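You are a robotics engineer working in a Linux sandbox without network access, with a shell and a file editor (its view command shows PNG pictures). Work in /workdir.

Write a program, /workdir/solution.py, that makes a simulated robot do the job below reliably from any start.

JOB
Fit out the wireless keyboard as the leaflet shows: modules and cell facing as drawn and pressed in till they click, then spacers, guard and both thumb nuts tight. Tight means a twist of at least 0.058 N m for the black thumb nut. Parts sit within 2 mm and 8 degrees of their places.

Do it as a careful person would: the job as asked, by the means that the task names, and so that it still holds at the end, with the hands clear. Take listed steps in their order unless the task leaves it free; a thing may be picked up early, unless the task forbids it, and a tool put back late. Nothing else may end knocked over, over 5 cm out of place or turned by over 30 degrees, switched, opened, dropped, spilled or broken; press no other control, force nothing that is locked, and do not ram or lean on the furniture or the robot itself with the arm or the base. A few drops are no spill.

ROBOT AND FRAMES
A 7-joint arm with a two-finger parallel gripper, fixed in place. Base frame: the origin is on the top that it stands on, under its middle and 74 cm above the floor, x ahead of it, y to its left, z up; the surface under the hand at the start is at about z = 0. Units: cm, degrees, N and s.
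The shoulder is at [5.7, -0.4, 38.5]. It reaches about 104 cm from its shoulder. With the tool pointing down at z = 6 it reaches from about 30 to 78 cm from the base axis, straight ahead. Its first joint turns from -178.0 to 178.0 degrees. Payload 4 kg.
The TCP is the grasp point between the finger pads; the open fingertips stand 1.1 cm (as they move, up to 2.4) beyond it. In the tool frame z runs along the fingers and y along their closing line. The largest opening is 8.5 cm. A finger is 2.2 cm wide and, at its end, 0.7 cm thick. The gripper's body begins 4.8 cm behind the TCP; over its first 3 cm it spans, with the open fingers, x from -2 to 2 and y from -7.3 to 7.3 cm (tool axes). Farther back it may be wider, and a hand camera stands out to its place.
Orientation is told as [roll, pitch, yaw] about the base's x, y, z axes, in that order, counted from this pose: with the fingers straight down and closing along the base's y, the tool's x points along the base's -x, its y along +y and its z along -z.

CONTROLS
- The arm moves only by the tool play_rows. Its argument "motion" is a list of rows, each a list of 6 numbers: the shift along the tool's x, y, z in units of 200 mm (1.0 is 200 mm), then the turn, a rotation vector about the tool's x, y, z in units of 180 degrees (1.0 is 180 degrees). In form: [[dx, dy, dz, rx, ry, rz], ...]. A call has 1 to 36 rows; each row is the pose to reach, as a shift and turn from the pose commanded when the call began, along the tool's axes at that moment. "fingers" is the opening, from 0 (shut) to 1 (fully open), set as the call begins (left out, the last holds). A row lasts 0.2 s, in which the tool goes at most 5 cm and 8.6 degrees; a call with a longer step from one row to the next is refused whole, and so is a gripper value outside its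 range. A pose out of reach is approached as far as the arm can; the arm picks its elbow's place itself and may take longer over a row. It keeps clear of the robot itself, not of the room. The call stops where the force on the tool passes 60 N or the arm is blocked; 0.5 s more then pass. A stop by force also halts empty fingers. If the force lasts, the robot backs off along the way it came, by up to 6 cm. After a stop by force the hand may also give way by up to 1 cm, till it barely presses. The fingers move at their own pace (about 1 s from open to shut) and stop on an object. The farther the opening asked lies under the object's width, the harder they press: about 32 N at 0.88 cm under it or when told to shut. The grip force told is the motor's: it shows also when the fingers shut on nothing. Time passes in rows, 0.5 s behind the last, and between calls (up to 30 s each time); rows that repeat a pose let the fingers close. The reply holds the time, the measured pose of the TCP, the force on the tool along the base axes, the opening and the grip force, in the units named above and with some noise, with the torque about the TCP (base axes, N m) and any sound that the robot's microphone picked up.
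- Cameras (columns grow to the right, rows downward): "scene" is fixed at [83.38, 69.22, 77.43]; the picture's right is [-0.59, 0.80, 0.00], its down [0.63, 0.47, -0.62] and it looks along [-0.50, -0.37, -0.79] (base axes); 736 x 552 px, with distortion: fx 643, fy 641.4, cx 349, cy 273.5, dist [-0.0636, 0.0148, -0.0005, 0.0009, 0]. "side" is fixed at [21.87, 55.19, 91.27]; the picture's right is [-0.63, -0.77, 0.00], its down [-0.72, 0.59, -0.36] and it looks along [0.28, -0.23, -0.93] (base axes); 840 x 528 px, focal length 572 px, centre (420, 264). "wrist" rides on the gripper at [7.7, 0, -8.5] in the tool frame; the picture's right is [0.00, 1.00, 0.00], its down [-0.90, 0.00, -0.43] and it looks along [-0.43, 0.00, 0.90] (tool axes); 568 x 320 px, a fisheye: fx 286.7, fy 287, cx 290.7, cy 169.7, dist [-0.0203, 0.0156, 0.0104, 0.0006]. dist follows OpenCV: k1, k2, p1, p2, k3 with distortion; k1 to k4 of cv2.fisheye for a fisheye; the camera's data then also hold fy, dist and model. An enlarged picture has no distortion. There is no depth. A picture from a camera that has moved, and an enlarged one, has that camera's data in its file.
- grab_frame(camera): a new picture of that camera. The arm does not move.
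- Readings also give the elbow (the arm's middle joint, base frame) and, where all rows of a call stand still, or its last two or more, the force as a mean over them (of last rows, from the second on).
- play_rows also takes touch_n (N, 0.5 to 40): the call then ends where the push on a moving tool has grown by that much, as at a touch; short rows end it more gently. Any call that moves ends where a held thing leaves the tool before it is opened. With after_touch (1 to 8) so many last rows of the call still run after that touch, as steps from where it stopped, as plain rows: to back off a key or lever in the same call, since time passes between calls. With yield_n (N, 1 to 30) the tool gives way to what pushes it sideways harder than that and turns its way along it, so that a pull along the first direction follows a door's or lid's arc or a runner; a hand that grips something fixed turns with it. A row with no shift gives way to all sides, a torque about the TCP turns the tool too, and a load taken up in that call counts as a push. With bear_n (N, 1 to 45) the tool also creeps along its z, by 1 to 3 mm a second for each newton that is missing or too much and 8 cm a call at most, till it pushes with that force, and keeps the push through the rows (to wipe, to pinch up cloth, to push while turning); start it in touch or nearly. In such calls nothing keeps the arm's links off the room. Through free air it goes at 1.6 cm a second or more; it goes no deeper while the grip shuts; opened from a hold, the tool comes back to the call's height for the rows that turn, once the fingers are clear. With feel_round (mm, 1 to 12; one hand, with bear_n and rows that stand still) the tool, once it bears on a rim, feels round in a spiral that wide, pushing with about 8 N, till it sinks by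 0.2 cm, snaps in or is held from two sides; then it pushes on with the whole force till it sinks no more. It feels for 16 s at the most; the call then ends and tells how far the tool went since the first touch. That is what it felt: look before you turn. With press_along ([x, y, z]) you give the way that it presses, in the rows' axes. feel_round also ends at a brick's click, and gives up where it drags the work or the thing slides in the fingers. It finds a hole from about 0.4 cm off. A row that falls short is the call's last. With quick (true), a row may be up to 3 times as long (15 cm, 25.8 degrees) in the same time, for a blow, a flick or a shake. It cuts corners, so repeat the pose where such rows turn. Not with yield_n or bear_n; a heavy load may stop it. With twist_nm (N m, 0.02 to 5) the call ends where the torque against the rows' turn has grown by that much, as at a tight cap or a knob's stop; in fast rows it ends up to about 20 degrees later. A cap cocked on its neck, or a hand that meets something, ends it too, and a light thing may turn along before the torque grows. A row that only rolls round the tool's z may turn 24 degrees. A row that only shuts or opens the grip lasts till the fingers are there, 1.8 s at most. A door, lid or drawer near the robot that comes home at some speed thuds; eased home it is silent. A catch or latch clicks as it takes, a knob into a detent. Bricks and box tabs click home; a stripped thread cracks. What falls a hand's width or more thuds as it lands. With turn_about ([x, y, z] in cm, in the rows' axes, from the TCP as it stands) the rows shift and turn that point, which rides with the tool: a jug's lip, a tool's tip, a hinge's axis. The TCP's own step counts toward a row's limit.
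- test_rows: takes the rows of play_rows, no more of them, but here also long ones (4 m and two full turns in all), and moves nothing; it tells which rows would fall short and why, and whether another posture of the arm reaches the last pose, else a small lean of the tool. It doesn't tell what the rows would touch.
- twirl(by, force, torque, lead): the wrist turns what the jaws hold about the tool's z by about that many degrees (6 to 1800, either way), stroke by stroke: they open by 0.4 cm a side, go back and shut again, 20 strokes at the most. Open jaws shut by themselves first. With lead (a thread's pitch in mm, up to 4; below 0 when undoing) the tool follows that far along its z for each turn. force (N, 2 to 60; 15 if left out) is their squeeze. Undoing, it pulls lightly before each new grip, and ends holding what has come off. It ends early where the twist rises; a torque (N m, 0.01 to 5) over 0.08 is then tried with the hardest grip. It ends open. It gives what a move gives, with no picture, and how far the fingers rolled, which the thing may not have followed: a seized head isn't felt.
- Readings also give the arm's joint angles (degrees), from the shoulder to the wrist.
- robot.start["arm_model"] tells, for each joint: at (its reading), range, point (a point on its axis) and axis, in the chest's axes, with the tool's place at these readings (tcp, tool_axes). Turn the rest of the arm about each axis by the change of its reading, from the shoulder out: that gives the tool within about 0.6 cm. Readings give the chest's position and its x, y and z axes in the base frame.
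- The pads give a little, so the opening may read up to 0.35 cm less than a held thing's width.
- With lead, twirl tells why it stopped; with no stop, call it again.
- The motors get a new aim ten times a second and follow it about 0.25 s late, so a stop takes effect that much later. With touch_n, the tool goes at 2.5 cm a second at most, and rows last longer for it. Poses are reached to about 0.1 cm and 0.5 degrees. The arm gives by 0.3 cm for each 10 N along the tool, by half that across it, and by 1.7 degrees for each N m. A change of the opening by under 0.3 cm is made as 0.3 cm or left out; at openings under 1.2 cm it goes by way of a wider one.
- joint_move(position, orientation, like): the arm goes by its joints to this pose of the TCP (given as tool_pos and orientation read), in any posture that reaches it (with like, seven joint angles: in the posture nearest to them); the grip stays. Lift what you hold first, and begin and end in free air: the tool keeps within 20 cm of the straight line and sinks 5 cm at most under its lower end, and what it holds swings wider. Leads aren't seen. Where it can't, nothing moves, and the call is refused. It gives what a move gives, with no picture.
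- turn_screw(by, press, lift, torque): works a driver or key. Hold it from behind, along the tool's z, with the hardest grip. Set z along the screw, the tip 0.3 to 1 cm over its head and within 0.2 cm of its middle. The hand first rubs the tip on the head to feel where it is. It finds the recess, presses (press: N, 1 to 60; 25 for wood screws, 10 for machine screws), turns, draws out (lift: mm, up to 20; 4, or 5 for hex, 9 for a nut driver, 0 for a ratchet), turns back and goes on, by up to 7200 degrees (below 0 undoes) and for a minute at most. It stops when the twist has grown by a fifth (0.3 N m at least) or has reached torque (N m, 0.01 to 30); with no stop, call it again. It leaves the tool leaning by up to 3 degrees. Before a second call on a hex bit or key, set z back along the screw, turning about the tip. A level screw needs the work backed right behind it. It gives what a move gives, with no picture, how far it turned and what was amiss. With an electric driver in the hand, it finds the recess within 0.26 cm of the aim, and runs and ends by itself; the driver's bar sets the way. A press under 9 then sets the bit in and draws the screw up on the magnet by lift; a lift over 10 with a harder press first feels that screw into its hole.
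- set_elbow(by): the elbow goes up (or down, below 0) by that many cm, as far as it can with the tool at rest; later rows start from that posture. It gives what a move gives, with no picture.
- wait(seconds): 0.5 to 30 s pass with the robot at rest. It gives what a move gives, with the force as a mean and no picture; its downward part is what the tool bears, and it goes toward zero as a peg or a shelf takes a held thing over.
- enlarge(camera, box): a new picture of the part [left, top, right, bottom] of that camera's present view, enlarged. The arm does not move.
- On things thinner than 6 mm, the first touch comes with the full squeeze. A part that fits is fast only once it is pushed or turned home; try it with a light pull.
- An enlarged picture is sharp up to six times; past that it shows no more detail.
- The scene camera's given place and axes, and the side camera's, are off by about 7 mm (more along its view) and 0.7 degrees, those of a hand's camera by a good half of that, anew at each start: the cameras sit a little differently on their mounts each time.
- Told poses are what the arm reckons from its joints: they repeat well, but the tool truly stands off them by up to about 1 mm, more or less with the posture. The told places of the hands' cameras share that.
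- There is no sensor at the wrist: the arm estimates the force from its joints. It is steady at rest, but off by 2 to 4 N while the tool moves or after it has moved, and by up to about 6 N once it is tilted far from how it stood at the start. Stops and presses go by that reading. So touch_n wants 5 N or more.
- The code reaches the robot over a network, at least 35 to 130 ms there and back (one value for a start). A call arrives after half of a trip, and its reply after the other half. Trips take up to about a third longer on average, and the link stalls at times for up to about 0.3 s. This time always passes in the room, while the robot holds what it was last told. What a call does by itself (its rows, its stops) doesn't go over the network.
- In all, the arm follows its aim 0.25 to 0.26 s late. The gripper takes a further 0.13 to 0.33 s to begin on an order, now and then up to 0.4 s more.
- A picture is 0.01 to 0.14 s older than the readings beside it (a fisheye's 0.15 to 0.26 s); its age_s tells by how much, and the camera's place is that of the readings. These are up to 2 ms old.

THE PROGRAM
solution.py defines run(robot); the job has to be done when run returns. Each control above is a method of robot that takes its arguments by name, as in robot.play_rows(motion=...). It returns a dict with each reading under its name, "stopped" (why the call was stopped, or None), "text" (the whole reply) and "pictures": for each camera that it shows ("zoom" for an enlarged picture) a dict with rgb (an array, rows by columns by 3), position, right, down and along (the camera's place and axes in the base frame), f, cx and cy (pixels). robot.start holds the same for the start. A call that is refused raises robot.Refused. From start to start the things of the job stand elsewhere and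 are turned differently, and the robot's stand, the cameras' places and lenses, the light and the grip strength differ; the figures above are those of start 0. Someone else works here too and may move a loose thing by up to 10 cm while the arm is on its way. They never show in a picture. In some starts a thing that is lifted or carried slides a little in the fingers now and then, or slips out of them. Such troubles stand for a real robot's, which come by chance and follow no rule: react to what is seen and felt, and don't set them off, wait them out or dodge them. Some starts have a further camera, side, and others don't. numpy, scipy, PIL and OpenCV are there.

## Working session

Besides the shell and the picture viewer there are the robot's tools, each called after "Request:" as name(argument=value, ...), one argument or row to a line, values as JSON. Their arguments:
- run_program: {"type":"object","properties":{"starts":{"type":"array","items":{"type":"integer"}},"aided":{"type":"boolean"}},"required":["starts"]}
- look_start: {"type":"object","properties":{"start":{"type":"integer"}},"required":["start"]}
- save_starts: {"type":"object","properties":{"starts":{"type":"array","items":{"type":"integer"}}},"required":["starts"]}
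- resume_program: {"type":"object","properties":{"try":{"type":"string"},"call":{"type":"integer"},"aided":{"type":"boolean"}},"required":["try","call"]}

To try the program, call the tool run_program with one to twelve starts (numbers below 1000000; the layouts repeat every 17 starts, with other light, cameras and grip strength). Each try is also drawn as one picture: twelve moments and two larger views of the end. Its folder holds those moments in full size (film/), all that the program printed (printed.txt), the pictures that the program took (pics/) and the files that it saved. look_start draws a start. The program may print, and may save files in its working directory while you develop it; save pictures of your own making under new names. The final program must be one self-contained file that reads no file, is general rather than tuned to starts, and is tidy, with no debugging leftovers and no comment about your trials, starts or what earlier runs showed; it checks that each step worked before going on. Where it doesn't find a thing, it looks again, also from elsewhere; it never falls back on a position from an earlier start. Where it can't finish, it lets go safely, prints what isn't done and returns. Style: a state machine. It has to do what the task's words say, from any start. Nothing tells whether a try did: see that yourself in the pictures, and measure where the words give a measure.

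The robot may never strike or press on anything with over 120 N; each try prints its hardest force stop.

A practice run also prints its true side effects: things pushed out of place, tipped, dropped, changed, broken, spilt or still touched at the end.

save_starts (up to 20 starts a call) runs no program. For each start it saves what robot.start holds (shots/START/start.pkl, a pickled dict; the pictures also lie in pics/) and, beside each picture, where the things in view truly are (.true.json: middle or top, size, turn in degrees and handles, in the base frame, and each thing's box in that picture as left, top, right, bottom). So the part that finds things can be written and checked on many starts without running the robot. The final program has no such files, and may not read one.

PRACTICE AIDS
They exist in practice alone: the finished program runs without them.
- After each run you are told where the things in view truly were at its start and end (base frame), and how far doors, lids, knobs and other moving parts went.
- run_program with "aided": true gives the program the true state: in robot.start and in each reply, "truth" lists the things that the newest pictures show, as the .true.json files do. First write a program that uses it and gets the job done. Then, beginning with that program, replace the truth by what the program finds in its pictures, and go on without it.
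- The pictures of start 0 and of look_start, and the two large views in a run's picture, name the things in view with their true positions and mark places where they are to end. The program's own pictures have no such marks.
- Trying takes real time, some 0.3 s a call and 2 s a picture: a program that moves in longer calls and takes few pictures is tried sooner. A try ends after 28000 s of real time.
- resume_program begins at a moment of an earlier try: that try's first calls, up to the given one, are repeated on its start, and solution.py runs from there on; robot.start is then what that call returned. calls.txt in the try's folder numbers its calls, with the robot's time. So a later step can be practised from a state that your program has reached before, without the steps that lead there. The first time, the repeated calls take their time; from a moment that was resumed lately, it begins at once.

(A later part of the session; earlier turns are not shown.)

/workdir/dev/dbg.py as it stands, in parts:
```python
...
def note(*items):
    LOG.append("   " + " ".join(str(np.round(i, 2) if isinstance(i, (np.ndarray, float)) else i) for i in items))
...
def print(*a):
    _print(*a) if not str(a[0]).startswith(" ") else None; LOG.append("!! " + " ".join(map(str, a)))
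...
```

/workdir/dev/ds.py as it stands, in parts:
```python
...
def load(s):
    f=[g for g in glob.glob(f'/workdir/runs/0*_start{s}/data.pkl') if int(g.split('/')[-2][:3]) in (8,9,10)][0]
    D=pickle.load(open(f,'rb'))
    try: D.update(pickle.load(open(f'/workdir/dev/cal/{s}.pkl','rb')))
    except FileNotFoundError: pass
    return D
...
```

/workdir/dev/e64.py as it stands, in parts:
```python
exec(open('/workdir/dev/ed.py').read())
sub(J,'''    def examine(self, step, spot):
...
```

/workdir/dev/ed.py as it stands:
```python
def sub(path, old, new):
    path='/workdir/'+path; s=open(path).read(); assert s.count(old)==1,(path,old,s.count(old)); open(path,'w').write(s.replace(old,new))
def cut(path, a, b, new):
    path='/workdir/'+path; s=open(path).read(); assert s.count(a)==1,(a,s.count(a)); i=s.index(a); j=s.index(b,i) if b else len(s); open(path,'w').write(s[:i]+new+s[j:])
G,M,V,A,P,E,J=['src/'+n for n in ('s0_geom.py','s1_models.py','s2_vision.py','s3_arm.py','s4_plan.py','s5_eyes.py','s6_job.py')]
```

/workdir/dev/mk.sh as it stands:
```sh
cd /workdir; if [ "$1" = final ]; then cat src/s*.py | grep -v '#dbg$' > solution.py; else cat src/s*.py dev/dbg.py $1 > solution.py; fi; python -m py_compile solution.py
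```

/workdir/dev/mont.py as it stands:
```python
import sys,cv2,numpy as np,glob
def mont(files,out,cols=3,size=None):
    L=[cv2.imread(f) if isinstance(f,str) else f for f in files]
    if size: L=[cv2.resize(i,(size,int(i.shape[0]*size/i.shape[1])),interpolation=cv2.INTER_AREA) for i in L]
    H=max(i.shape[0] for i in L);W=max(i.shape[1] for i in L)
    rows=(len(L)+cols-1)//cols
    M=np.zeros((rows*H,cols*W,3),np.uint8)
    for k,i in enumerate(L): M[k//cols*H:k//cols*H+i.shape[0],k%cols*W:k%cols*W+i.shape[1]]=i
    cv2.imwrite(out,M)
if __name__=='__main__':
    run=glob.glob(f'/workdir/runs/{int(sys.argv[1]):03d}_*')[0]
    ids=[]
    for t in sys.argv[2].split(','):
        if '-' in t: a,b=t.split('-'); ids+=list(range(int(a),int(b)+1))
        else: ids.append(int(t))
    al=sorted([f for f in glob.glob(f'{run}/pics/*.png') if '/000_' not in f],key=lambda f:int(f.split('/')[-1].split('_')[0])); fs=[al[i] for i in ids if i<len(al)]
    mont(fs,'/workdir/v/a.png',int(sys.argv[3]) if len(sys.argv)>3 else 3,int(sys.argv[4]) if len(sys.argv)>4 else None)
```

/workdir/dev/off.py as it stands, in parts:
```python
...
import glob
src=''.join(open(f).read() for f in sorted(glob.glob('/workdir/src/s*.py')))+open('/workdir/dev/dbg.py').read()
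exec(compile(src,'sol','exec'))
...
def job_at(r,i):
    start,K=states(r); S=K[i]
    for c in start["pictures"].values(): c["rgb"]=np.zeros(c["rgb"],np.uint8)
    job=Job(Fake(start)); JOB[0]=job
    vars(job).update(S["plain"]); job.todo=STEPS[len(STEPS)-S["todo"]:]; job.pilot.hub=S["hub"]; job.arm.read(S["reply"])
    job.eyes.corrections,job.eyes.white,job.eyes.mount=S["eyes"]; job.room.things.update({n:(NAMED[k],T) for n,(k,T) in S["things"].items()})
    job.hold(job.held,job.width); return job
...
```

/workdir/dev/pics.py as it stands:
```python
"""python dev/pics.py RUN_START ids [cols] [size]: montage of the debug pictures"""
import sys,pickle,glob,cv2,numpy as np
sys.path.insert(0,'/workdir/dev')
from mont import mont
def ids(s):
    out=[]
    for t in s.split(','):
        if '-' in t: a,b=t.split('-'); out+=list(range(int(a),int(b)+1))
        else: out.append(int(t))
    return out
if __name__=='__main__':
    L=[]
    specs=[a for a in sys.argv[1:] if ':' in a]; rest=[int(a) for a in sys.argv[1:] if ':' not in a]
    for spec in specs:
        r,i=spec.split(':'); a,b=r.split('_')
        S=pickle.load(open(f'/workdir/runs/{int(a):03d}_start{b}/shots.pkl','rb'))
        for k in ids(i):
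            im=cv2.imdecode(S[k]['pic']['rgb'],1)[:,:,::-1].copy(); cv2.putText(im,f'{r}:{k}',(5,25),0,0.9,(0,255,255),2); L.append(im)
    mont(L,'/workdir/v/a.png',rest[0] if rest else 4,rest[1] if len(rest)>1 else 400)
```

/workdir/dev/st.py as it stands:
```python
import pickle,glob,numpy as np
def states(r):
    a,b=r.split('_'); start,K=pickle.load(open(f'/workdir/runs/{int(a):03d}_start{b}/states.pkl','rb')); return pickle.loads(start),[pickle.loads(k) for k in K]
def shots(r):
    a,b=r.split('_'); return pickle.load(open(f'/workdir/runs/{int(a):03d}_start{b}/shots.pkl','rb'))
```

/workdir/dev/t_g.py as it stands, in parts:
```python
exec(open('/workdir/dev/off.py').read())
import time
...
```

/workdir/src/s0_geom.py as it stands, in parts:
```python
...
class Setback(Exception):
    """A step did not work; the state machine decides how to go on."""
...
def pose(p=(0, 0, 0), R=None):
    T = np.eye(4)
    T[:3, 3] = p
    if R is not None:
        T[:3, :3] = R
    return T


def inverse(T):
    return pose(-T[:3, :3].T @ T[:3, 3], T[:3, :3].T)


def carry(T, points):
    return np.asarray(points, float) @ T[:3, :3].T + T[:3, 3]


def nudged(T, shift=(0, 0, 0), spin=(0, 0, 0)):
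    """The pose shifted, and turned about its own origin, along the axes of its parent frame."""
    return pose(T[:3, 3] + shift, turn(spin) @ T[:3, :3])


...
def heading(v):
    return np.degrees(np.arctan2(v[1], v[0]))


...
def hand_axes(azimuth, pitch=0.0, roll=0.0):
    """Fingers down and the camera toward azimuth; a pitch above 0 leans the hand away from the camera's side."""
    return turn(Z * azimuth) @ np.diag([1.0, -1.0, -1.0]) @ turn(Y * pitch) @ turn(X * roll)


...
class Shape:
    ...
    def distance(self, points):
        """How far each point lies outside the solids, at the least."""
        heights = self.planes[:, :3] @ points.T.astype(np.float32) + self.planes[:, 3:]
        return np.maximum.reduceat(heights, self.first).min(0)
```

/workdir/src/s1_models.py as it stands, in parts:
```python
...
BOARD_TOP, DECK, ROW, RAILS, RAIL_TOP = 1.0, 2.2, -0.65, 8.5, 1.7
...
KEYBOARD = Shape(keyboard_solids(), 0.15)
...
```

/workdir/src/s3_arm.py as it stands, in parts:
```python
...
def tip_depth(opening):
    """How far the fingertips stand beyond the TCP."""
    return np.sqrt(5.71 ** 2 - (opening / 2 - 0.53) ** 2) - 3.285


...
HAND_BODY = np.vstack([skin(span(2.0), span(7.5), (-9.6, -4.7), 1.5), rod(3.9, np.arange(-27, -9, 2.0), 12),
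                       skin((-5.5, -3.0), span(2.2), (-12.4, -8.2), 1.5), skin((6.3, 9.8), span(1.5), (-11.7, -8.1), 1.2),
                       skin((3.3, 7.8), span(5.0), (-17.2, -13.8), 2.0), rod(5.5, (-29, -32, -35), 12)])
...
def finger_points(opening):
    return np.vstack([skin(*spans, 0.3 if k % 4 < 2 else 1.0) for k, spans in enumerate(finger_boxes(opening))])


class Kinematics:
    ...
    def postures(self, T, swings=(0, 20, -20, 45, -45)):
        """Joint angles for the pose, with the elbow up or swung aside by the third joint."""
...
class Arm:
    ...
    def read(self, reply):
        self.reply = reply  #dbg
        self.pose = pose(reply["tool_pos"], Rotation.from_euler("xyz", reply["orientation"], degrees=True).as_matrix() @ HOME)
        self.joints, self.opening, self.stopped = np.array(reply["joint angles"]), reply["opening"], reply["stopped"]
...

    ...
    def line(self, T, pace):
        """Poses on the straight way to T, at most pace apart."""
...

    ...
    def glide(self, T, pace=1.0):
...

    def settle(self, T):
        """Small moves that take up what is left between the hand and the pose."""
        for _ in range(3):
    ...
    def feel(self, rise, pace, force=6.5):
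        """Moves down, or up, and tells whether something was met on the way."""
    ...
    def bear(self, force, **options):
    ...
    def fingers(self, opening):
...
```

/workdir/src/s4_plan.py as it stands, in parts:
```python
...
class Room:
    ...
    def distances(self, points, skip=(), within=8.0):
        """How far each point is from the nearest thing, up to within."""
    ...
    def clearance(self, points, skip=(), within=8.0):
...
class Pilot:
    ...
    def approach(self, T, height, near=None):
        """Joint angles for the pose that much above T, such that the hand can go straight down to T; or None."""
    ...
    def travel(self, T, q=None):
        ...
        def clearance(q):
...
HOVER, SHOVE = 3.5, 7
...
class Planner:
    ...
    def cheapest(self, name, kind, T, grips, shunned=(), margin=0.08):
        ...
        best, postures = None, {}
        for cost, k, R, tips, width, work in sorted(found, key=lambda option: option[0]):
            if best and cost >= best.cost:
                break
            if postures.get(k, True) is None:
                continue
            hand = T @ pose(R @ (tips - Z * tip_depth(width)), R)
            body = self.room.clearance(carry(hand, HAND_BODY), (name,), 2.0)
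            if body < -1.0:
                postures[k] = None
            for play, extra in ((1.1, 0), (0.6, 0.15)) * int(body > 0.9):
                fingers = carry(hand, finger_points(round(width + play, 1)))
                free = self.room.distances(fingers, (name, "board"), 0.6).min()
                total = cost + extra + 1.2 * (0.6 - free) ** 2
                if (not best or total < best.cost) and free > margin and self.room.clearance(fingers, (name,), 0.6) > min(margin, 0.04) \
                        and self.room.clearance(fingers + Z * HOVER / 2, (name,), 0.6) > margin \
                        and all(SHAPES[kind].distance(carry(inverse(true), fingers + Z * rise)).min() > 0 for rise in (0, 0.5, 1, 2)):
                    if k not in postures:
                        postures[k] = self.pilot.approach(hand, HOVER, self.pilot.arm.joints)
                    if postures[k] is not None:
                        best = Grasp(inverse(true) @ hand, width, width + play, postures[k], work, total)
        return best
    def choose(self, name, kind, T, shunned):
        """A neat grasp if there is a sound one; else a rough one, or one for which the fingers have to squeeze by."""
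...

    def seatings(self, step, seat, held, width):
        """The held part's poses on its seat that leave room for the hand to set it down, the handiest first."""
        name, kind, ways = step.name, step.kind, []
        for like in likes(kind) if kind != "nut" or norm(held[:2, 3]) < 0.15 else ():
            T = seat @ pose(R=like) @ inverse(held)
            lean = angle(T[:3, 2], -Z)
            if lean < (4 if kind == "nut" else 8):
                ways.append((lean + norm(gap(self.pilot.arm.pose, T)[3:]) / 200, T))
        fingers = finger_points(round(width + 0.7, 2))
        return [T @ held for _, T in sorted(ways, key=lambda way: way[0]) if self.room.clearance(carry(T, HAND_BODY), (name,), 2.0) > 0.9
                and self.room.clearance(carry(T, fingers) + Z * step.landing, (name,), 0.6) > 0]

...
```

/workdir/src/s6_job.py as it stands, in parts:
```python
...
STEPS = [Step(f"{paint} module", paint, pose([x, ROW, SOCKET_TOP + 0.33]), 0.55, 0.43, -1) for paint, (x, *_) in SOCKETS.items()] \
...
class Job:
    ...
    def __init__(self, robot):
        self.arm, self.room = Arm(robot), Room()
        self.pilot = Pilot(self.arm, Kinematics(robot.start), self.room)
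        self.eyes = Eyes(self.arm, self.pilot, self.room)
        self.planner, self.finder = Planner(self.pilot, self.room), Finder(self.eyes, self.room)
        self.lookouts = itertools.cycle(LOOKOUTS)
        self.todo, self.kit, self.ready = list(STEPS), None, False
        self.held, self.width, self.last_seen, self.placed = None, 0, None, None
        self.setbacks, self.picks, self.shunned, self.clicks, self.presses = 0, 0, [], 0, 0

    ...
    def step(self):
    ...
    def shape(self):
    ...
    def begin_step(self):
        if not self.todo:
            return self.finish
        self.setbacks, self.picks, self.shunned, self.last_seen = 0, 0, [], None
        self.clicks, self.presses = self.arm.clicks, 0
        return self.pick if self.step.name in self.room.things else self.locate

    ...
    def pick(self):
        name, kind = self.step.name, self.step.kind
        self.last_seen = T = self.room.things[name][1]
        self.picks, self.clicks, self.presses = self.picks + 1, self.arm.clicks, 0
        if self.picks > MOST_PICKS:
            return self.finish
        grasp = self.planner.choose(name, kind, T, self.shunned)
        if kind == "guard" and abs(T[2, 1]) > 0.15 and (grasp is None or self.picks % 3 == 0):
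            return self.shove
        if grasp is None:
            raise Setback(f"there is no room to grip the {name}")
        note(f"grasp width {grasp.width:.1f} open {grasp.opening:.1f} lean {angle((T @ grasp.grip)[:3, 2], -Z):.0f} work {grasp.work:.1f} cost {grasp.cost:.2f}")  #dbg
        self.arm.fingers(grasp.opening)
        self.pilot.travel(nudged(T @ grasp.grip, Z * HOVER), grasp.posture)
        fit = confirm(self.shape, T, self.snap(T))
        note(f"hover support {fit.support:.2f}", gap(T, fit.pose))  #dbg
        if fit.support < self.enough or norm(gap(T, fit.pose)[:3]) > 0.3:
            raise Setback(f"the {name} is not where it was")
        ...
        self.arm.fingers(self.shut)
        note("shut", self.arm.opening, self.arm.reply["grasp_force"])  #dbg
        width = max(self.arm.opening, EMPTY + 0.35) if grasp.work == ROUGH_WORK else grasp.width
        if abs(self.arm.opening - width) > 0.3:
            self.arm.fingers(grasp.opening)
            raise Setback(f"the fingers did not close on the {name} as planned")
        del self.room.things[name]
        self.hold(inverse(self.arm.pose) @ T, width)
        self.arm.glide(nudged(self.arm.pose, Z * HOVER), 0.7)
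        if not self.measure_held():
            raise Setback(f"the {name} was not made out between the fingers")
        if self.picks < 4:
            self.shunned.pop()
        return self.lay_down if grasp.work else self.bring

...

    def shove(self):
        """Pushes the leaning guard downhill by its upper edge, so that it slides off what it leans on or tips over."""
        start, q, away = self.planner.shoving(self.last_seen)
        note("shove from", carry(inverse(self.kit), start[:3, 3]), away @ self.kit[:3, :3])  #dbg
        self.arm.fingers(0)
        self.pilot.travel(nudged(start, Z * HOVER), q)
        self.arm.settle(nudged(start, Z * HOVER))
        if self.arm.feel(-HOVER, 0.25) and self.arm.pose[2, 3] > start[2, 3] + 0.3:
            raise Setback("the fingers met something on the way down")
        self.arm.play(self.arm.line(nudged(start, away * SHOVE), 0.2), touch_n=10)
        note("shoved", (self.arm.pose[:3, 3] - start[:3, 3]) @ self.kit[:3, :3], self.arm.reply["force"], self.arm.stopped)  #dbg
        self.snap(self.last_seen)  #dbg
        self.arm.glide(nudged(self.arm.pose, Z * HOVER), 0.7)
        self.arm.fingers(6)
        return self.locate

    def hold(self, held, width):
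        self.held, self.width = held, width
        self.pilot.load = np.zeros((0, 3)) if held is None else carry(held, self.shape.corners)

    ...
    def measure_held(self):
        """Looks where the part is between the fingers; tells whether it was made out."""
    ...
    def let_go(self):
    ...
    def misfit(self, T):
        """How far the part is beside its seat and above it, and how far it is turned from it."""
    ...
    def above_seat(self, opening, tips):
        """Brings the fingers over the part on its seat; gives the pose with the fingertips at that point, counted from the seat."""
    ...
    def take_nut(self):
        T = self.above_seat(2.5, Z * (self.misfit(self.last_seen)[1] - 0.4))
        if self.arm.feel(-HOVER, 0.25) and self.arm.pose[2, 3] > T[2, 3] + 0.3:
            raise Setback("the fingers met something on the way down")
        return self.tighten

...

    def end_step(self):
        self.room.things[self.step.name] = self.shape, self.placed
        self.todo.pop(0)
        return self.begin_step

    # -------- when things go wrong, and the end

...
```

```bash
cd /workdir && python dev/pics.py 63_8:186,189,190 63_9:201,204,205 3 500; awk '{n=$1+0; if (n>=1028 && n<=1040) print}' runs/063_start9/trace.txt | cut -c1-230; sed -n 113,150p runs/063_start8/log.txt | cut -c1-140;  python - <<'E'
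import pickle
for s,ks in ((8,(186,190,193)),(9,(201,205))):
  S=pickle.load(open(f'/workdir/runs/063_start{s}/shots.pkl','rb'))
  for k in ks:
    t=S[k].get('truth')
    print(k,[ {a:b for a,b in x.items() if a not in('box','name','size')} for x in (t or []) if 'guard' in x['name'] or 'keyb' in x['name']])
E
```

```text
1028 t=1901.8 wait 0  {'seconds': 0.5} -> [43.61, 27.83, 7.3] [0.3, 0.1, 1.0] F[-0.4, -0.5, -0.5] M[0.28, 0.06, 0.1] o=6.48  
1030 t=1903.0 play_rows 2 [-0.02 -0.06  0.05 -0.09 -0.12 -0.25] {} -> [43.62, 27.7, 7.18] [0.3, 0.1, 1.5] F[-0.2, -1.2, -0.2] M[0.35, 0.17, 0.09] o=6.48  
1031 t=1904.2 play_rows 2 [-0.01  0.07 -0.07 -0.09 -0.12  0.25] {} -> [43.66, 27.86, 7.33] [0.6, -0.2, 1.2] F[0.5, 0.2, -0.8] M[-0.03, -0.01, -0.15] o=6.48  
1032 t=1905.2 play_rows 2 [ 0.03 -0.09  0.08  0.21  0.18 -0.04] {} -> [43.56, 27.78, 7.2] [0.6, -0.1, 1.2] F[0.4, 0.3, 0.2] M[0.03, -0.03, -0.01] o=6.48  
1033 t=1908.8 play_rows 15 [ 0.01 -0.04  3.35  0.    0.    0.  ] {'touch_n': 6.5} -> [43.58, 27.76, 3.92] [0.3, 0.1, 1.2] F[-1.7, -1.1, 2.5] M[0.28, -0.19, -0.04] o=6.52  
1034 t=1909.7 play_rows 2 [-0.05  0.    0.17 -0.09 -0.12 -0.05] {} -> [43.59, 27.79, 3.89] [0.5, 0.1, 1.3] F[-3.2, -1.0, 4.7] M[0.38, -0.18, -0.01] o=6.52  
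1035 t=1910.7 play_rows 2 [-0.04 -0.03  0.14  0.11 -0.12  0.05] {} -> [43.61, 27.87, 3.85] [0.8, -0.1, 1.6] F[-3.9, -0.7, 6.5] M[0.55, -0.15, 0.02] o=6.56  
1036 t=1911.7 play_rows 2 [-0.02 -0.11  0.1   0.41  0.08  0.36] {} -> [43.6, 27.87, 3.84] [0.8, -0.2, 1.4] F[-4.2, -0.3, 8.3] M[0.62, -0.13, 0.05] o=6.6  
1037 t=1912.6 play_rows 2 [-0.03 -0.11  0.09  0.41  0.18  0.16] {} -> [43.6, 27.85, 3.84] [0.6, 0.0, 1.4] F[-5.7, 0.4, 9.5] M[0.67, -0.18, 0.12] o=6.6  
1038 t=1914.4 play_rows 3 [0. 0. 0. 0. 0. 0.] {'fingers': 0.47} -> [43.71, 28.4, 4.34] [1.2, -0.1, 1.5] F[-5.9, 7.2, 17.1] M[0.62, -0.06, 0.06] o=4.2  
1039 t=1917.3 play_rows 3 [0. 0. 0. 0. 0. 0.] {'fingers': 0.76} -> [43.7, 28.34, 4.41] [-0.3, 0.0, 1.1] F[-2.4, 0.1, 2.6] M[0.16, -0.11, 0.05] o=6.52  
1040 t=1920.5 play_rows 13 [ 0.   -0.02 -3.5   0.    0.    0.  ] {'touch_n': 12} -> [43.74, 27.41, 6.76] [-0.4, 0.0, 1.1] F[-1.2, -0.8, -1.0] M[0.12, -0.28, -0.01] o=6.52  
   examine red module: credit 3.85 support 0.86 tilt 180 yaw -122 [26.2  -1.59  0.31] 1
   == [33] call 399 pick red module t=800
   grasp width 1.6 open 2.7 lean 20 work 6.0 cost 6.59 (pic 98)
   hover support 0.77 [-0.05  0.01  0.01 -0.05 -0.05  0.08]
   floor felt; spare 0.07 growth 0.05 change 0.01
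   shut 1.6 36.8 (pic 99)
   held support 0.63 [ 0.01  0.03 -0.02 -0.35  0.22 -0.53]
   == [34] call 409 lay_down red module t=822
   lay work 6.0 then 4.46 lean 20 [-24.    0.5   1.3] 12 (pic 100)
   held support 0.72 [ 0.   -0.   -0.   -0.22 -0.14 -0.17]
   == [35] call 417 locate red module t=841 (pic 101) (pic 102)
   examine red module: credit 3.34 support 0.77 tilt 180 yaw -120 [37.98 -8.19  1.31] 1
   == [36] call 423 pick red module t=848
   grasp width 1.6 open 2.7 lean 60 work 2.6 cost 4.25 (pic 103)
   hover support 0.93 [-0.04 -0.01  0.01  0.04  0.05  0.05]
   floor felt; spare 0.08 growth 0.03 change 0.01
   shut 1.6 36.6 (pic 104)
   held support 0.88 [ 0.05 -0.01  0.02  1.27  0.41  0.52]
   == [37] call 435 lay_down red module t=873
   lay work 2.6 then 0.02 lean 44 [-23.5    0.5    1.88] 1 (pic 105)
   held support 0.80 [-0.01 -0.    0.02  0.26 -0.58  0.43]
   == [38] call 444 locate red module t=893 (pic 106) (pic 107)
   examine red module: credit 2.91 support 0.89 tilt 0 yaw -2 [38.33 -7.47  1.89] 1
   == [39] call 451 pick red module t=903
   grasp width 1.6 open 2.7 lean 0 work 0.0 cost 0.03 (pic 108)
   hover support 0.91 [-0.02 -0.06  0.03  0.24 -0.04  0.03]
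   shut 1.6 36.9 (pic 109)
   held support 0.81 [ 0.02 -0.03 -0.02  1.11  1.75  0.13]
   == [40] call 465 bring red module t=930
   == [41] call 467 line_up red module t=936 (pic 110)
   held support 0.58 [ 0.01  0.   -0.01 -0.07  0.34 -0.05] (pic 111)
   held support 0.57 [ 0.01 -0.   -0.01  0.14 -0.13  0.14] (pic 112)
   keyboard support 0.92 [-0.1  -0.01 -0.  ] [-0.08 -0.03 -0.   -0.01 -0.    0.06]
   == [42] call 474 set_down red module t=944
   touch True landing 0.43 [-0.01 -0.01  0.5   0.11  0.12  0.15]
   plug 16 [ 0.06 -0.03  0.26] [-2.3, 0.9, 14.2]
   plug 22 [ 0.06 -0.02  0.23] [-0.8, 1.1, 20.0] (pic 113)
   stands support 0.88 [ 0.05 -0.05  0.01 -0.09 -1.08  0.36]
186 [{'centre': [50.8, 12.9, 1.9], 'yaw': 43.0, 'tilt': 0, 'foot_top_z': [1.7, 2.0]}, {'centre': [58.2, 5.4, 3.0], 'yaw': 45.0, 'tilt': 0, 'foot_top_z': [1.0, 5.1]}]
190 [{'centre': [51.3, 12.5, 1.7], 'yaw': 45.0, 'tilt': 12, 'foot_top_z': [1.0, 2.5]}, {'centre': [58.2, 5.4, 3.0], 'yaw': 45.0, 'tilt': 0, 'foot_top_z': [1.0, 5.1]}]
193 [{'centre': [51.3, 12.5, 1.7], 'yaw': 45.0, 'tilt': 12, 'foot_top_z': [1.0, 2.5]}, {'centre': [58.2, 5.4, 3.0], 'yaw': 45.0, 'tilt': 0, 'foot_top_z': [1.0, 5.1]}]
201 [{'centre': [45.1, 27.8, 1.9], 'yaw': -179.0, 'tilt': 1, 'foot_top_z': [1.7, 2.1]}, {'centre': [45.0, 37.4, 3.0], 'yaw': 180.0, 'tilt': 0, 'foot_top_z': [1.0, 5.1]}]
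205 [{'centre': [45.1, 27.8, 1.9], 'yaw': -179.0, 'tilt': 1, 'foot_top_z': [1.7, 2.1]}, {'centre': [45.0, 37.4, 3.0], 'yaw': 180.0, 'tilt': 0, 'foot_top_z': [1.0, 5.1]}]
```

View /workdir/v/a.png

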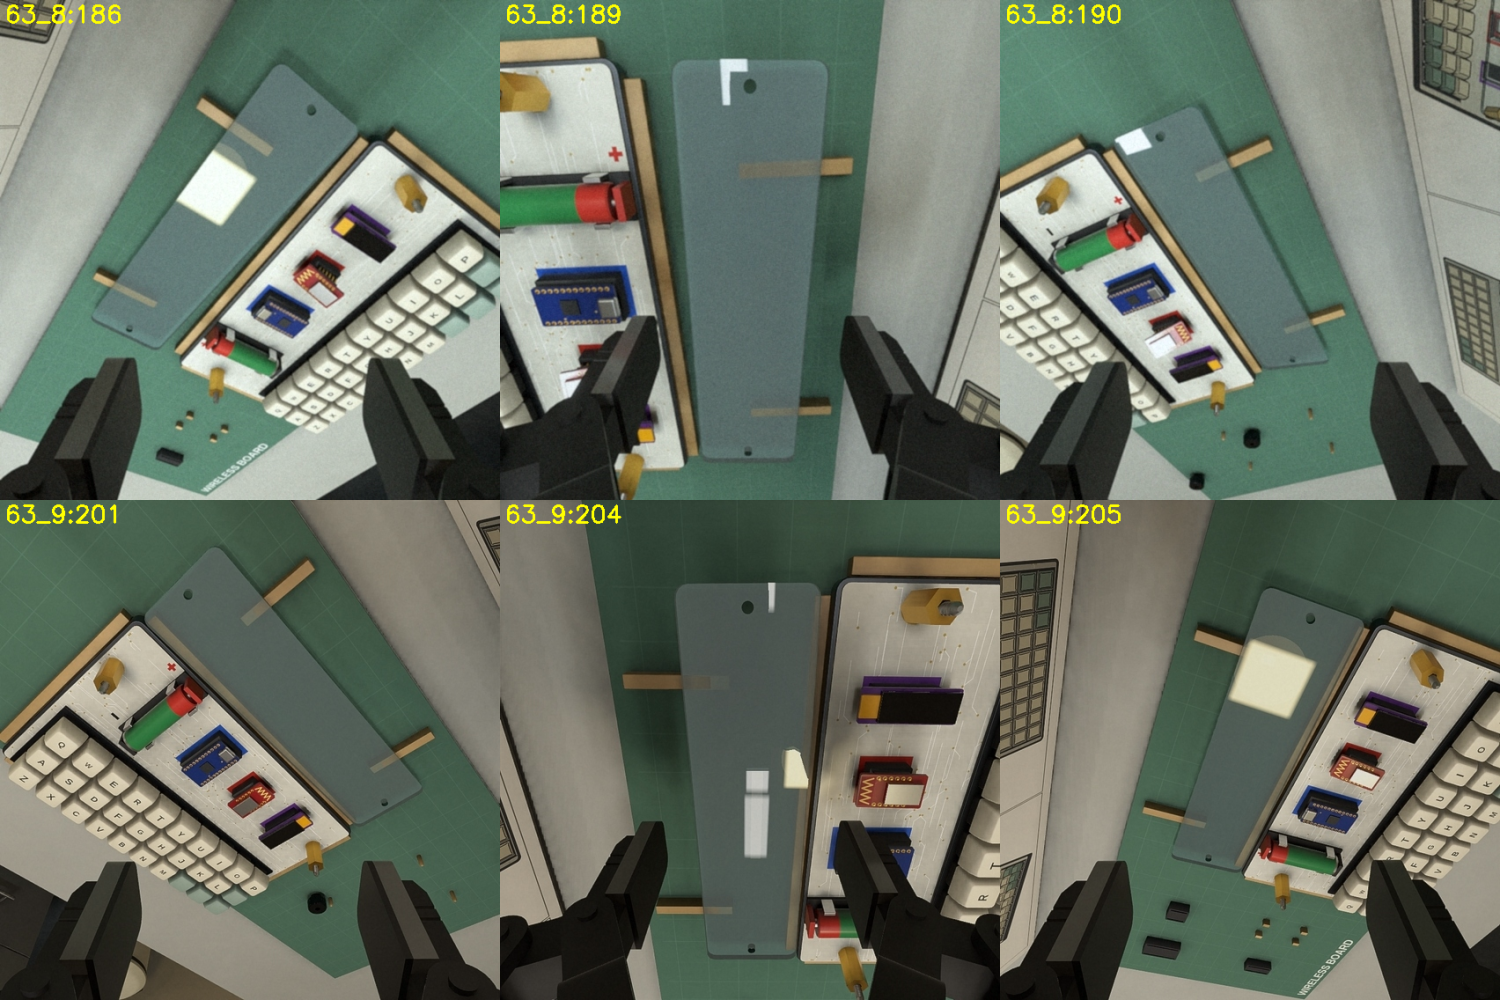

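```bash
cd /workdir && sed -n 150,175p runs/063_start8/log.txt | cut -c1-140;  python - <<'E'
import pickle
S=pickle.load(open(f'/workdir/runs/063_start8/shots.pkl','rb'))
last=None
for k in range(110,len(S)):
    t=S[k].get('truth')
    r=[ {a:b for a,b in x.items() if a not in('box','name','size')} for x in (t or []) if 'red' in x['name']]
    if r and r!=last: print(k,r); last=r
E
grep -n "DROP" runs/063_start8/log.txt
```

```text
   stands support 0.88 [ 0.05 -0.05  0.01 -0.09 -1.08  0.36]
   == [43] call 483 press_home red module t=958
   top 0.23
!!     ['heard: snap']
   bear 24 -0.11 [-5.2, 0.6, 22.4]
   eased -0.05 [2.0, 2.4, 3.4]
   == [44] call 491 check red module t=975 (pic 114)
   stands support 0.87 [ 0.1  -0.04  0.03 -0.82 -0.29  0.2 ]
   == [45] call 493 end_step red module t=976
   == [46] call 493 begin_step purple module t=976
   == [47] call 493 pick purple module t=976
   grasp width 3.8 open 4.9 lean 0 work 1.0 cost 1.16 (pic 115)
   hover support 0.54 [ 0.07  0.09 -0.    0.05 -0.05  0.29]
   shut 3.81 37.0 (pic 116)
   held support 0.79 [-0.03 -0.03  0.1  -0.34  1.08 -0.58]
   == [48] call 506 lay_down purple module t=1001
   lay work 1.0 then 0.02 lean 1 [-24.     0.5    1.88] 1 (pic 117)
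   held support 0.92 [-0.05  0.    0.07  0.26 -0.6   0.19]
   == [49] call 514 locate purple module t=1017 (pic 118) (pic 119)
   examine purple module: credit 3.96 support 0.88 tilt 0 yaw 150 [37.9  -8.15  1.87] 1
   == [50] call 520 pick purple module t=1024
   grasp width 1.4 open 2.5 lean 0 work 0.0 cost 0.02 (pic 120)
   hover support 0.98 [-0.01  0.03  0.01 -0.01 -0.01 -0.09]
   shut 1.41 36.9 (pic 121)
   held support 0.78 [-0.02  0.    0.02  0.05 -0.28 -0.05]
   == [51] call 530 bring purple module t=1045
110 [{'centre': [57.4, 9.6, 7.0], 'yaw': 45.0, 'tilt': 0, 'foot_top_z': [6.4, 7.6]}]
111 [{'centre': [57.3, 9.6, 4.5], 'yaw': 45.0, 'tilt': 0, 'foot_top_z': [3.9, 5.1]}]
113 [{'centre': [57.3, 9.5, 3.2], 'yaw': 45.0, 'tilt': 1, 'foot_top_z': [2.5, 3.8]}]
114 [{'centre': [57.3, 9.5, 2.9], 'yaw': 45.0, 'tilt': 1, 'foot_top_z': [2.3, 3.5]}]
125 [{'centre': [57.1, 9.5, 3.4], 'yaw': 46.0, 'tilt': 26, 'foot_top_z': [2.1, 4.6]}]
130 [{'centre': [57.2, 9.5, 3.4], 'yaw': 46.0, 'tilt': 25, 'foot_top_z': [2.2, 4.6]}]
132 [{'centre': [57.2, 9.5, 3.4], 'yaw': 46.0, 'tilt': 24, 'foot_top_z': [2.2, 4.6]}]
138 [{'centre': [57.2, 9.5, 3.4], 'yaw': 46.0, 'tilt': 23, 'foot_top_z': [2.2, 4.6]}]
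139 [{'centre': [57.2, 9.5, 3.4], 'yaw': 46.0, 'tilt': 21, 'foot_top_z': [2.2, 4.5]}]
149 [{'centre': [57.2, 9.5, 3.4], 'yaw': 46.0, 'tilt': 21, 'foot_top_z': [2.3, 4.5]}]
174 [{'centre': [57.2, 9.5, 3.4], 'yaw': 46.0, 'tilt': 20, 'foot_top_z': [2.3, 4.5]}]
24:   DROP blue module [-8.66  0.16  8.78]
70:   DROP red module [ 0.48 -0.46  8.74]
176:   DROP purple module [-1.34 -0.15  8.88]
231:   DROP cell [-14.09   0.79   7.83]
265:   DROP left spacer [-3.57 -0.14  9.65]
293:   DROP right spacer [10.98 -0.19  9.65]
332:   DROP guard [0.1  6.7  6.05]
```

```bash
cd /workdir && sed -n 175,192p runs/063_start8/log.txt | cut -c1-140; awk '{n=$1+0; if (n>=540 && n<=560) print}' runs/063_start8/trace.txt | cut -c1-200;  python dev/pics.py 63_8:122,124,125 3 500
```

```text
   == [51] call 530 bring purple module t=1045
   DROP purple module [-1.34 -0.15  8.88]
!! bring: test drop
   == [52] call 534 recover purple module t=1055
   == [53] call 538 locate purple module t=1061 (pic 122) (pic 123)
   examine purple module: credit 2.84 support 0.80 tilt 172 yaw 143 [59.61  9.17  2.74] 2
   == [54] call 544 pick purple module t=1068
   grasp width 3.8 open 4.9 lean 36 work 6.0 cost 6.78 (pic 124)
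   hover support 0.84 [-0.    0.02  0.02 -0.04 -0.21  0.03]
   shut 3.81 37.4 (pic 125)
   held support 0.85 [ 0.05 -0.06 -0.03  0.27  1.45 -0.41]
   == [55] call 558 lay_down purple module t=1106
   lay work 6.0 then 3.53 lean 34 [-22.     0.5    1.54] 12 (pic 126)
   held support 0.81 [ 0.05 -0.01 -0.05  0.93 -6.   -0.07]
   == [56] call 566 locate purple module t=1127 (pic 127) (pic 128)
   examine purple module: credit 4.49 support 0.91 tilt 180 yaw -28 [39.39 -6.77  1.31] 2
   == [57] call 572 pick purple module t=1134
   grasp width 1.4 open 2.5 lean 60 work 2.6 cost 4.25 (pic 129)
540 t=1065.0 wait 0  {'seconds': 0.5} -> [52.48, 5.94, 11.92] [0.0, -0.2, 139.9] F[1.0, 0.2, 0.7] M[-0.11, 0.21, -0.02] o=2.08  
542 t=1067.0 joint_move 0  {} -> [58.09, 15.67, 11.93] [0.1, -0.2, 159.9] F[0.2, 0.2, 1.1] M[-0.02, 0.07, -0.12] o=2.08  
543 t=1068.2 wait 0  {'seconds': 0.5} -> [58.08, 15.63, 11.96] [0.0, -0.2, 159.8] F[0.1, 0.3, 0.9] M[-0.03, 0.07, -0.12] o=2.08  
545 t=1081.1 play_rows 3 [0. 0. 0. 0. 0. 0.] {'fingers': 0.58} -> [58.08, 15.63, 11.94] [0.0, -0.2, 159.8] F[0.0, 0.3, 1.1] M[-0.04, 0.04, -0.1] o=4.88  
546 t=1091.4 joint_move 0  {} -> [60.21, 8.65, 12.14] [0.0, 35.7, -37.5] F[-0.2, -0.9, 0.6] M[-0.14, 0.08, -0.35] o=4.88  
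547 t=1092.4 joint_move 0  {} -> [60.36, 8.64, 8.22] [0.0, 35.7, -37.5] F[0.1, -1.4, 0.4] M[-0.07, 0.12, -0.29] o=4.88  
548 t=1093.6 wait 0  {'seconds': 0.5} -> [60.35, 8.63, 8.22] [0.0, 35.6, -37.5] F[0.1, -1.4, 0.6] M[-0.07, 0.11, -0.29] o=4.88  
550 t=1097.6 play_rows 15 [-1.95  0.    2.72  0.    0.    0.  ] {'touch_n': 6.5} -> [60.37, 8.63, 4.78] [0.0, 35.7, -37.5] F[-1.4, -1.6, 1.2] M[-0.06, -0.1, -0.33] o=4.88  
551 t=1098.6 play_rows 2 [-0.01 -0.03  0.09 -0.05 -0.29 -0.09] {} -> [60.27, 8.62, 4.81] [0.0, 35.6, -37.5] F[-1.4, -1.3, 1.6] M[-0.11, -0.09, -0.28] o=4.88  
552 t=1099.7 play_rows 2 [-0.09  0.04  0.07 -0.05 -0.19 -0.09] {} -> [60.37, 8.63, 4.6] [0.4, 35.3, -37.3] F[-0.9, -1.0, 1.6] M[-0.26, -0.1, -0.35] o=4.88  
553 t=1100.8 play_rows 2 [ 0.1  -0.03 -0.06  0.24  0.11  0.07] {} -> [60.29, 8.63, 4.77] [0.0, 35.0, -37.5] F[-0.1, -0.6, 0.4] M[-0.21, 0.11, -0.28] o=4.88  
554 t=1101.8 play_rows 2 [-0.05  0.02  0.04 -0.05  0.41 -0.09] {} -> [60.32, 8.61, 4.66] [0.0, 35.7, -37.5] F[0.6, 0.1, -0.3] M[-0.28, 0.22, -0.11] o=4.88  
555 t=1103.5 play_rows 3 [0. 0. 0. 0. 0. 0.] {'fingers': 0.0} -> [60.35, 8.54, 4.77] [0.0, 35.6, -37.2] F[0.6, -2.5, 2.6] M[-0.25, 0.28, -0.07] o=3.81  
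556 t=1105.4 play_rows 6 [ 2.04  0.   -2.85  0.    0.    0.  ] {} -> [60.32, 8.65, 8.26] [0.1, 35.6, -37.2] F[-0.4, 0.8, 0.9] M[-0.33, 0.0, -0.12] o=3.81  
557 t=1106.5 wait 0  {'seconds': 0.5} -> [60.32, 8.65, 8.22] [0.1, 35.6, -37.2] F[-0.3, 0.8, 0.9] M[-0.33, 0.0, -0.11] o=3.81  
560 t=1116.1 play_rows 17 [  4.56 -24.89   4.63   4.19  -1.89  -5.92] {} -> [40.17, -7.28, 7.01] [0.1, 33.7, -30.2] F[-0.2, 0.7, 0.5] M[-0.4, 0.06, -0.12] o=3.81  
```

View /workdir/v/a.png

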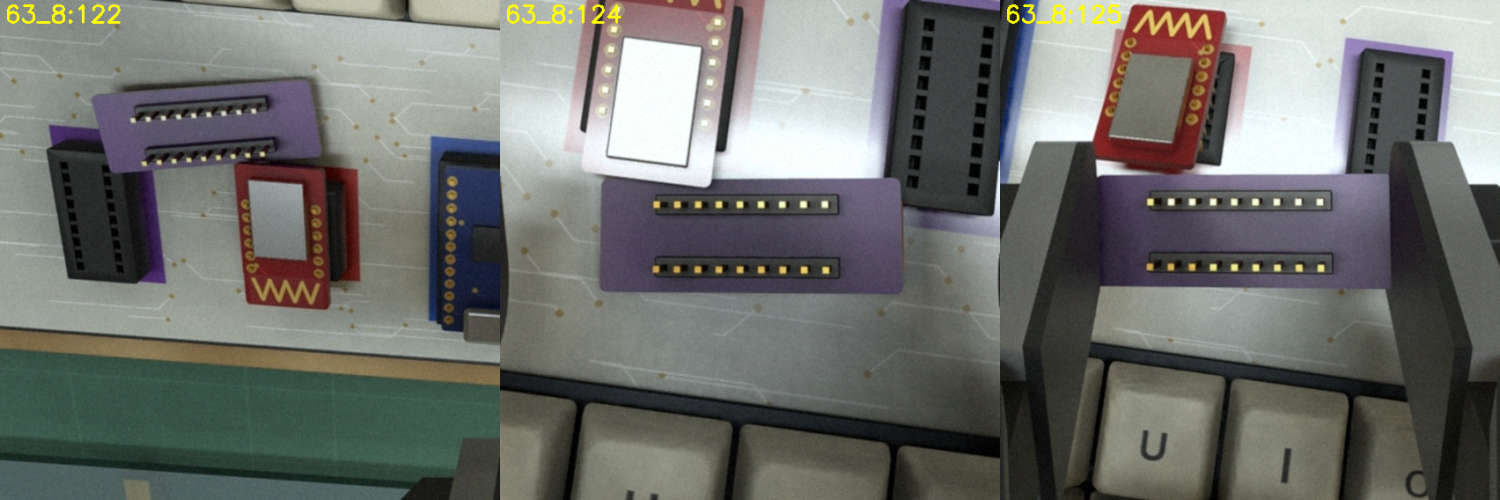

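```bash
cd /workdir && rm -rf src_old && cp -r src src_old && python - <<'E'
exec(open('/workdir/dev/ed.py').read())
# closing sweep
sub(P,'''            if body < -1.0:
                postures[k] = None
            for play, extra in ((1.1, 0), (0.6, 0.15)) * int(body > 0.9):
''','''            if body < -1.0:
                postures[k] = None
            if body < 0.9 or self.room.distances(carry(hand, finger_points(round(width, 1))), (name, "board"), 0.6).min() < 0.04:
                continue
            for play, extra in ((1.1, 0), (0.6, 0.15)):
''')
sub(P,'''    def seatings(self, step, seat, held, width):''','''    def dragging(self, T):
        """The hand's pose on the guard at T where it lies over its rails, its posture above that, and the way to their middle."""
        middle = carry(self.room.things["board"][1], [0, RAILS, RAIL_TOP])
        way, hand = (middle - T[:3, 3]) * [0.8, 0.8, 0], np.vstack([HAND_BODY, finger_points(0.0)])
        tips = carry(T, np.clip(carry(inverse(T), middle), [-9, -2, 0], [9, 2, 0])) + Z * 0.15
        for azimuth in (0, 180, 90, -90):
            start = pose(tips + Z * tip_depth(0), hand_axes(heading(T[:3, 0]) + azimuth))
            if all(self.room.clearance(carry(start, hand) + shift, ("guard",), 1.0) > 0.1 for shift in (0, way / 2, way)):
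                q = self.pilot.approach(start, HOVER, self.pilot.arm.joints)
                if q is not None:
                    return start, q, way
        raise Setback("there is no room to drag the guard")

    def seatings(self, step, seat, held, width):''')
sub(J,'''        if kind == "guard" and abs(T[2, 1]) > 0.15 and (grasp is None or self.picks % 3 == 0):
            return self.shove
''','''        if kind == "guard" and (grasp is None or self.picks % 3 == 0):
            if abs(T[2, 1]) < 0.3 and 1 < abs(carry(inverse(self.kit), T[:3, 3])[1] - RAILS) < 4.5:
                return self.drag
            if abs(T[2, 1]) > 0.15:
                return self.shove
''')
sub(J,'''        self.arm.glide(nudged(self.arm.pose, Z * HOVER), 0.7)
        if not self.measure_held():
            raise Setback(f"the {name} was not made out between the fingers")
        if self.picks < 4:''','''        self.lift(T)
        if not self.measure_held():
            raise Setback(f"the {name} was not made out between the fingers")
        if self.picks < 4:''')
sub(J,'''    def shove(self):''','''    def lift(self, T):
        """Lifts the part gripped at T. On the keyboard it may be caught on something, so there the hand feels its way up."""
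        if KEYBOARD.distance(carry(inverse(self.kit) @ T, self.shape.corners)).min() > 0.5:
            return self.arm.glide(nudged(self.arm.pose, Z * HOVER), 0.7)
        self.meddled = True
        if self.arm.feel(HOVER, 0.1, 5):
            note("caught", self.arm.pose[2, 3] - (T @ inverse(self.held))[2, 3], self.arm.reply["force"])  #dbg
            self.let_go()
            raise Setback(f"the {self.step.name} is caught")

    def come_down(self, T):
        if self.arm.feel(-HOVER, 0.25) and self.arm.pose[2, 3] > T[2, 3] + 0.3:
            raise Setback("the fingers met something on the way down")

    def fingertips_to(self, T, q):
        self.arm.fingers(0)
        self.pilot.travel(nudged(T, Z * HOVER), q)
        self.arm.settle(nudged(T, Z * HOVER))
        self.come_down(T)

    def drag(self):
        """Draws the guard back onto its rails under the fingertips."""
        start, q, way = self.planner.dragging(self.last_seen)
        self.fingertips_to(start, q)
        self.arm.bear(7)
        self.arm.play(self.arm.line(nudged(self.arm.pose, way), 0.2), bear_n=7)
        note("dragged", (self.arm.pose[:3, 3] - start[:3, 3]) @ self.kit[:3, :3], way @ self.kit[:3, :3], self.arm.reply["force"], self.arm.stopped)  #dbg
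        return self.leave_guard

    def leave_guard(self):
        self.arm.glide(nudged(self.arm.pose, Z * HOVER), 0.7)
        self.arm.fingers(6)
        return self.locate

    def shove(self):''')
cut(J,'''        self.arm.fingers(0)
        self.pilot.travel(nudged(start, Z * HOVER), q)''','''    def hold(self''','''        self.fingertips_to(start, q)
        self.arm.play(self.arm.line(nudged(start, away * SHOVE), 0.2), touch_n=10)
        note("shoved", (self.arm.pose[:3, 3] - start[:3, 3]) @ self.kit[:3, :3], self.arm.reply["force"], self.arm.stopped)  #dbg
        return self.leave_guard

''')
sub(J,'''        T = self.above_seat(2.5, Z * (self.misfit(self.last_seen)[1] - 0.4))
        if self.arm.feel(-HOVER, 0.25) and self.arm.pose[2, 3] > T[2, 3] + 0.3:
            raise Setback("the fingers met something on the way down")
''','''        self.come_down(self.above_seat(2.5, Z * (self.misfit(self.last_seen)[1] - 0.4)))
''')
sub(J,'''        self.clicks, self.presses = self.arm.clicks, 0
        return self.pick if''','''        self.clicks, self.presses, self.meddled = self.arm.clicks, 0, False
        if self.step.name in self.fitted:
            self.placed = self.last_seen = self.room.things[self.step.name][1]
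            return self.check
        return self.pick if''')
sub(J,'''    def end_step(self):
        self.room.things[self.step.name] = self.shape, self.placed
        self.todo.pop(0)
''','''    def end_step(self):
        """Ticks the step off. If its part had to be fetched from among the others, these are checked again."""
        self.room.things[self.step.name] = self.shape, self.placed
        self.fitted.add(self.step.name)
        self.todo[:1] = STEPS[:STEPS.index(self.step)] if self.meddled and "guard" not in self.fitted else []
''')
sub(J,'''        self.todo, self.kit, self.ready = list(STEPS), None, False
''','''        self.todo, self.fitted, self.kit, self.ready, self.meddled = list(STEPS), set(), None, False, False
''')
E
grep -n "Step = \|^STEPS" src/s6_job.py; cat dev/dbg.py; sed -n '/^class Shape/,/^class View/p' src/s0_geom.py | grep -n "def distance" -A12
```

```text
74:Step = collections.namedtuple("Step", "name kind seat entry landing side")
75:STEPS = [Step(f"{paint} module", paint, pose([x, ROW, SOCKET_TOP + 0.33]), 0.55, 0.43, -1) for paint, (x, *_) in SOCKETS.items()] \

import pickle, time
np.set_printoptions(precision=2, suppress=True, linewidth=200)
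LOG = []
def note(*items):
    LOG.append("   " + " ".join(str(np.round(i, 2) if isinstance(i, (np.ndarray, float)) else i) for i in items))
KEPT, CALLS = [], [0]
NAMED = dict(SHAPES, OBSTACLE=OBSTACLE, LEAFLET=LEAFLET, ZONE=LEAFLET_ZONE, STAND=STAND, SURROUNDINGS=SURROUNDINGS, BOARD=BOARD, FIXTURES=FIXTURES, KEYBOARD=KEYBOARD)
PLAIN = lambda job: {k: v for k, v in vars(job).items() if k not in ("arm", "room", "pilot", "eyes", "planner", "finder", "lookouts", "todo", "first")}
def keep(job, state):
    TRACE.append(f"== [{len(KEPT)}] {state.__name__}")
    note(f"== [{len(KEPT)}] call {CALLS[0]} {state.__name__} {job.todo[0].name if job.todo else ''} t={job.arm.reply['t']:.0f}")
    KEPT.append(pickle.dumps(dict(call=CALLS[0], state=state.__name__, todo=len(job.todo), plain=PLAIN(job), hub=job.pilot.hub, clicks=job.arm.clicks, reply={k: v for k, v in job.arm.reply.items() if k != "pictures"},
        eyes=(job.eyes.corrections, job.eyes.white, job.eyes.mount), things={n: ([k for k, v in NAMED.items() if v is s][0], T) for n, (s, T) in job.room.things.items()})))
_print = print
def print(*a):
    _print(*a) if not str(a[0]).startswith(" ") else None; LOG.append("!! " + " ".join(map(str, a)))
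SHOTS, TRACE = [], []
class Counting:
    def __init__(self, robot, start):
        self.robot, self.start, self.Refused = robot, start, robot.Refused
    def __getattr__(self, name):
        def call(**kw):
            r = getattr(self.robot, name)(**kw)
            CALLS[0] += 1
            if "tool_pos" in r and name != "enlarge":
                last = np.array(kw["motion"][-1]) * [20, 20, 20, 180, 180, 180] if "motion" in kw else ""
                TRACE.append(f"{CALLS[0]} t={r['t']:.1f} {name} {len(kw.get('motion', ''))} {last} { {k: (round(v, 2) if isinstance(v, float) else v) for k, v in kw.items() if k not in ('motion', 'like', 'position', 'orientation')} } -> {r['tool_pos']} {r['orientation']} F{r['force']} M{r['ft_torque']} o={r['opening']} {r['stopped'] or ''} {[l for l in r['text'].split(chr(10)) if 'heard' in l] or ''}")
            if name == "enlarge":
                p = dict(r["pictures"]["zoom"]); p["rgb"] = cv2.imencode(".jpg", p["rgb"], [1, 98])[1]
                SHOTS.append(dict(call=CALLS[0], pic=p, tool=JOB[0].arm.pose, opening=JOB[0].arm.opening, truth=r.get("truth"), cam=kw["camera"])); note(f"(pic {len(SHOTS) - 1})")
            return r
        return call
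JOB = [None]
RESUME = None
def run(robot):
    start = robot.start
    if RESUME:
        start = pickle.loads(RESUME[0]); S = pickle.loads(RESUME[1])
        for c in start["pictures"].values(): c["rgb"] = np.zeros(c["rgb"], np.uint8)
    JOB[0] = job = Job(Counting(robot, start))
    if RESUME:
        vars(job).update(S["plain"]); job.todo = STEPS[len(STEPS) - S["todo"]:]; job.pilot.hub = S["hub"]; job.arm.read(S["reply"]); job.arm.clicks = S["clicks"]; job.arm.still = False
        job.eyes.corrections, job.eyes.white, job.eyes.mount = S["eyes"]; job.room.things.update({n: (NAMED[k], T) for n, (k, T) in S["things"].items()})
        job.furnish(job.kit) if "surroundings" not in job.room.things else 0; job.room.things["keyboard"] = KEYBOARD, S["things"]["keyboard"][1]
        job.hold(job.held, job.width); job.first = getattr(job, S["state"]); CALLS[0] = S["call"]
        if len(RESUME) > 2: job.todo = job.todo[:RESUME[2]]
    try:
        job.run()
    finally:
        slim = dict(start, pictures={k: dict(v, rgb=v["rgb"].shape) for k, v in start["pictures"].items()})
        pickle.dump((pickle.dumps(slim), KEPT), open("states.pkl", "wb")); pickle.dump(SHOTS, open("shots.pkl", "wb"))
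        open("trace.txt", "w").write("\n".join(TRACE) + "\n")
        open("log.txt", "w").write("\n".join(LOG).replace("\n   (pic", " (pic") + "\n")
54:    def distance(self, points):
55-        """How far each point lies outside the solids, at the least."""
56-        heights = self.planes[:, :3] @ points.T.astype(np.float32) + self.planes[:, 3:]
57-        return np.maximum.reduceat(heights, self.first).min(0)
58-
```

```bash
cd /workdir && python - <<'E'
exec(open('/workdir/dev/ed.py').read())
sub('/workdir/dev/dbg.py','todo=len(job.todo), plain','todo=len(job.todo), names=[s.name for s in job.todo], plain')
sub('/workdir/dev/dbg.py','''vars(job).update(S["plain"]); job.todo = STEPS[len(STEPS) - S["todo"]:];''','''job.todo = [s for n in S["names"] for s in STEPS if s.name == n] if "names" in S else STEPS[len(STEPS) - S["todo"]:]; job.fitted = {s.name for s in STEPS if s not in job.todo}; vars(job).update(S["plain"]);''')
E
cat > dev/cmp_pick.py <<'E'
"""compare grasps chosen now with those in the logs"""
exec(open('/workdir/dev/off.py').read())
import re,random
random.seed(int(sys.argv[1])); items=[]
for d in sorted(sum([glob.glob(f'/workdir/runs/{int(r):03d}_*') for r in sys.argv[3:]],[])):
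    try: log=open(d+'/log.txt').read()
    except: continue
    for m in re.finditer(r'== \[(\d+)\] call \d+ pick (.*?) t=\d+.*\n   grasp width (\S+) open (\S+) lean (\S+) work (\S+) cost (\S+)',log):
        items.append((d.split('/')[-1].replace('_start','_').lstrip('0'),int(m[1]),m[2],float(m[6]),float(m[7])))
random.shuffle(items); n=0
for r,i,name,work,cost in items[:int(sys.argv[2])]:
    job=job_at(r,i); T=job.room.things[name][1]
    g=job.planner.choose(name,job.step.kind,T,job.shunned); n+=1
    if g is None or abs(g.cost-cost)>0.03: print(r,i,name,'was',work,cost,'now',g and (g.work,round(g.cost,2)),np.round(carry(inverse(job.kit),T[:3,3]),1),flush=True)
print(n,'of',len(items))
E
sh dev/mk.sh; (timeout 560 python dev/cmp_pick.py 1 170 57 58 59 60 > /tmp/c1.txt 2>&1 &) ; timeout 560 python dev/cmp_pick.py 2 170 52 53 54 > /tmp/c2.txt 2>&1; sleep 15; cat /tmp/c1.txt /tmp/c2.txt
```

```text
60_218 72 guard was 1.0 1.63 now None [-0.4  3.9  2.5]
60_218 60 guard was 1.0 1.49 now None [-0.4  3.9  2.5]
59_207 15 red module was 0.0 0.42 now (1, np.float64(1.33)) [-21.5   6.6   1.9]
53_155 23 purple module was 1.0 1.3 now (1, np.float64(1.33)) [-18.3  -3.3   1.9]
170 of 459Traceback (most recent call last):
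  File "<stdin>", line 2, in <module>
  File "<string>", line 2, in sub
FileNotFoundError: [Errno 2] No such file or directory: '/workdir//workdir/dev/dbg.py'
```

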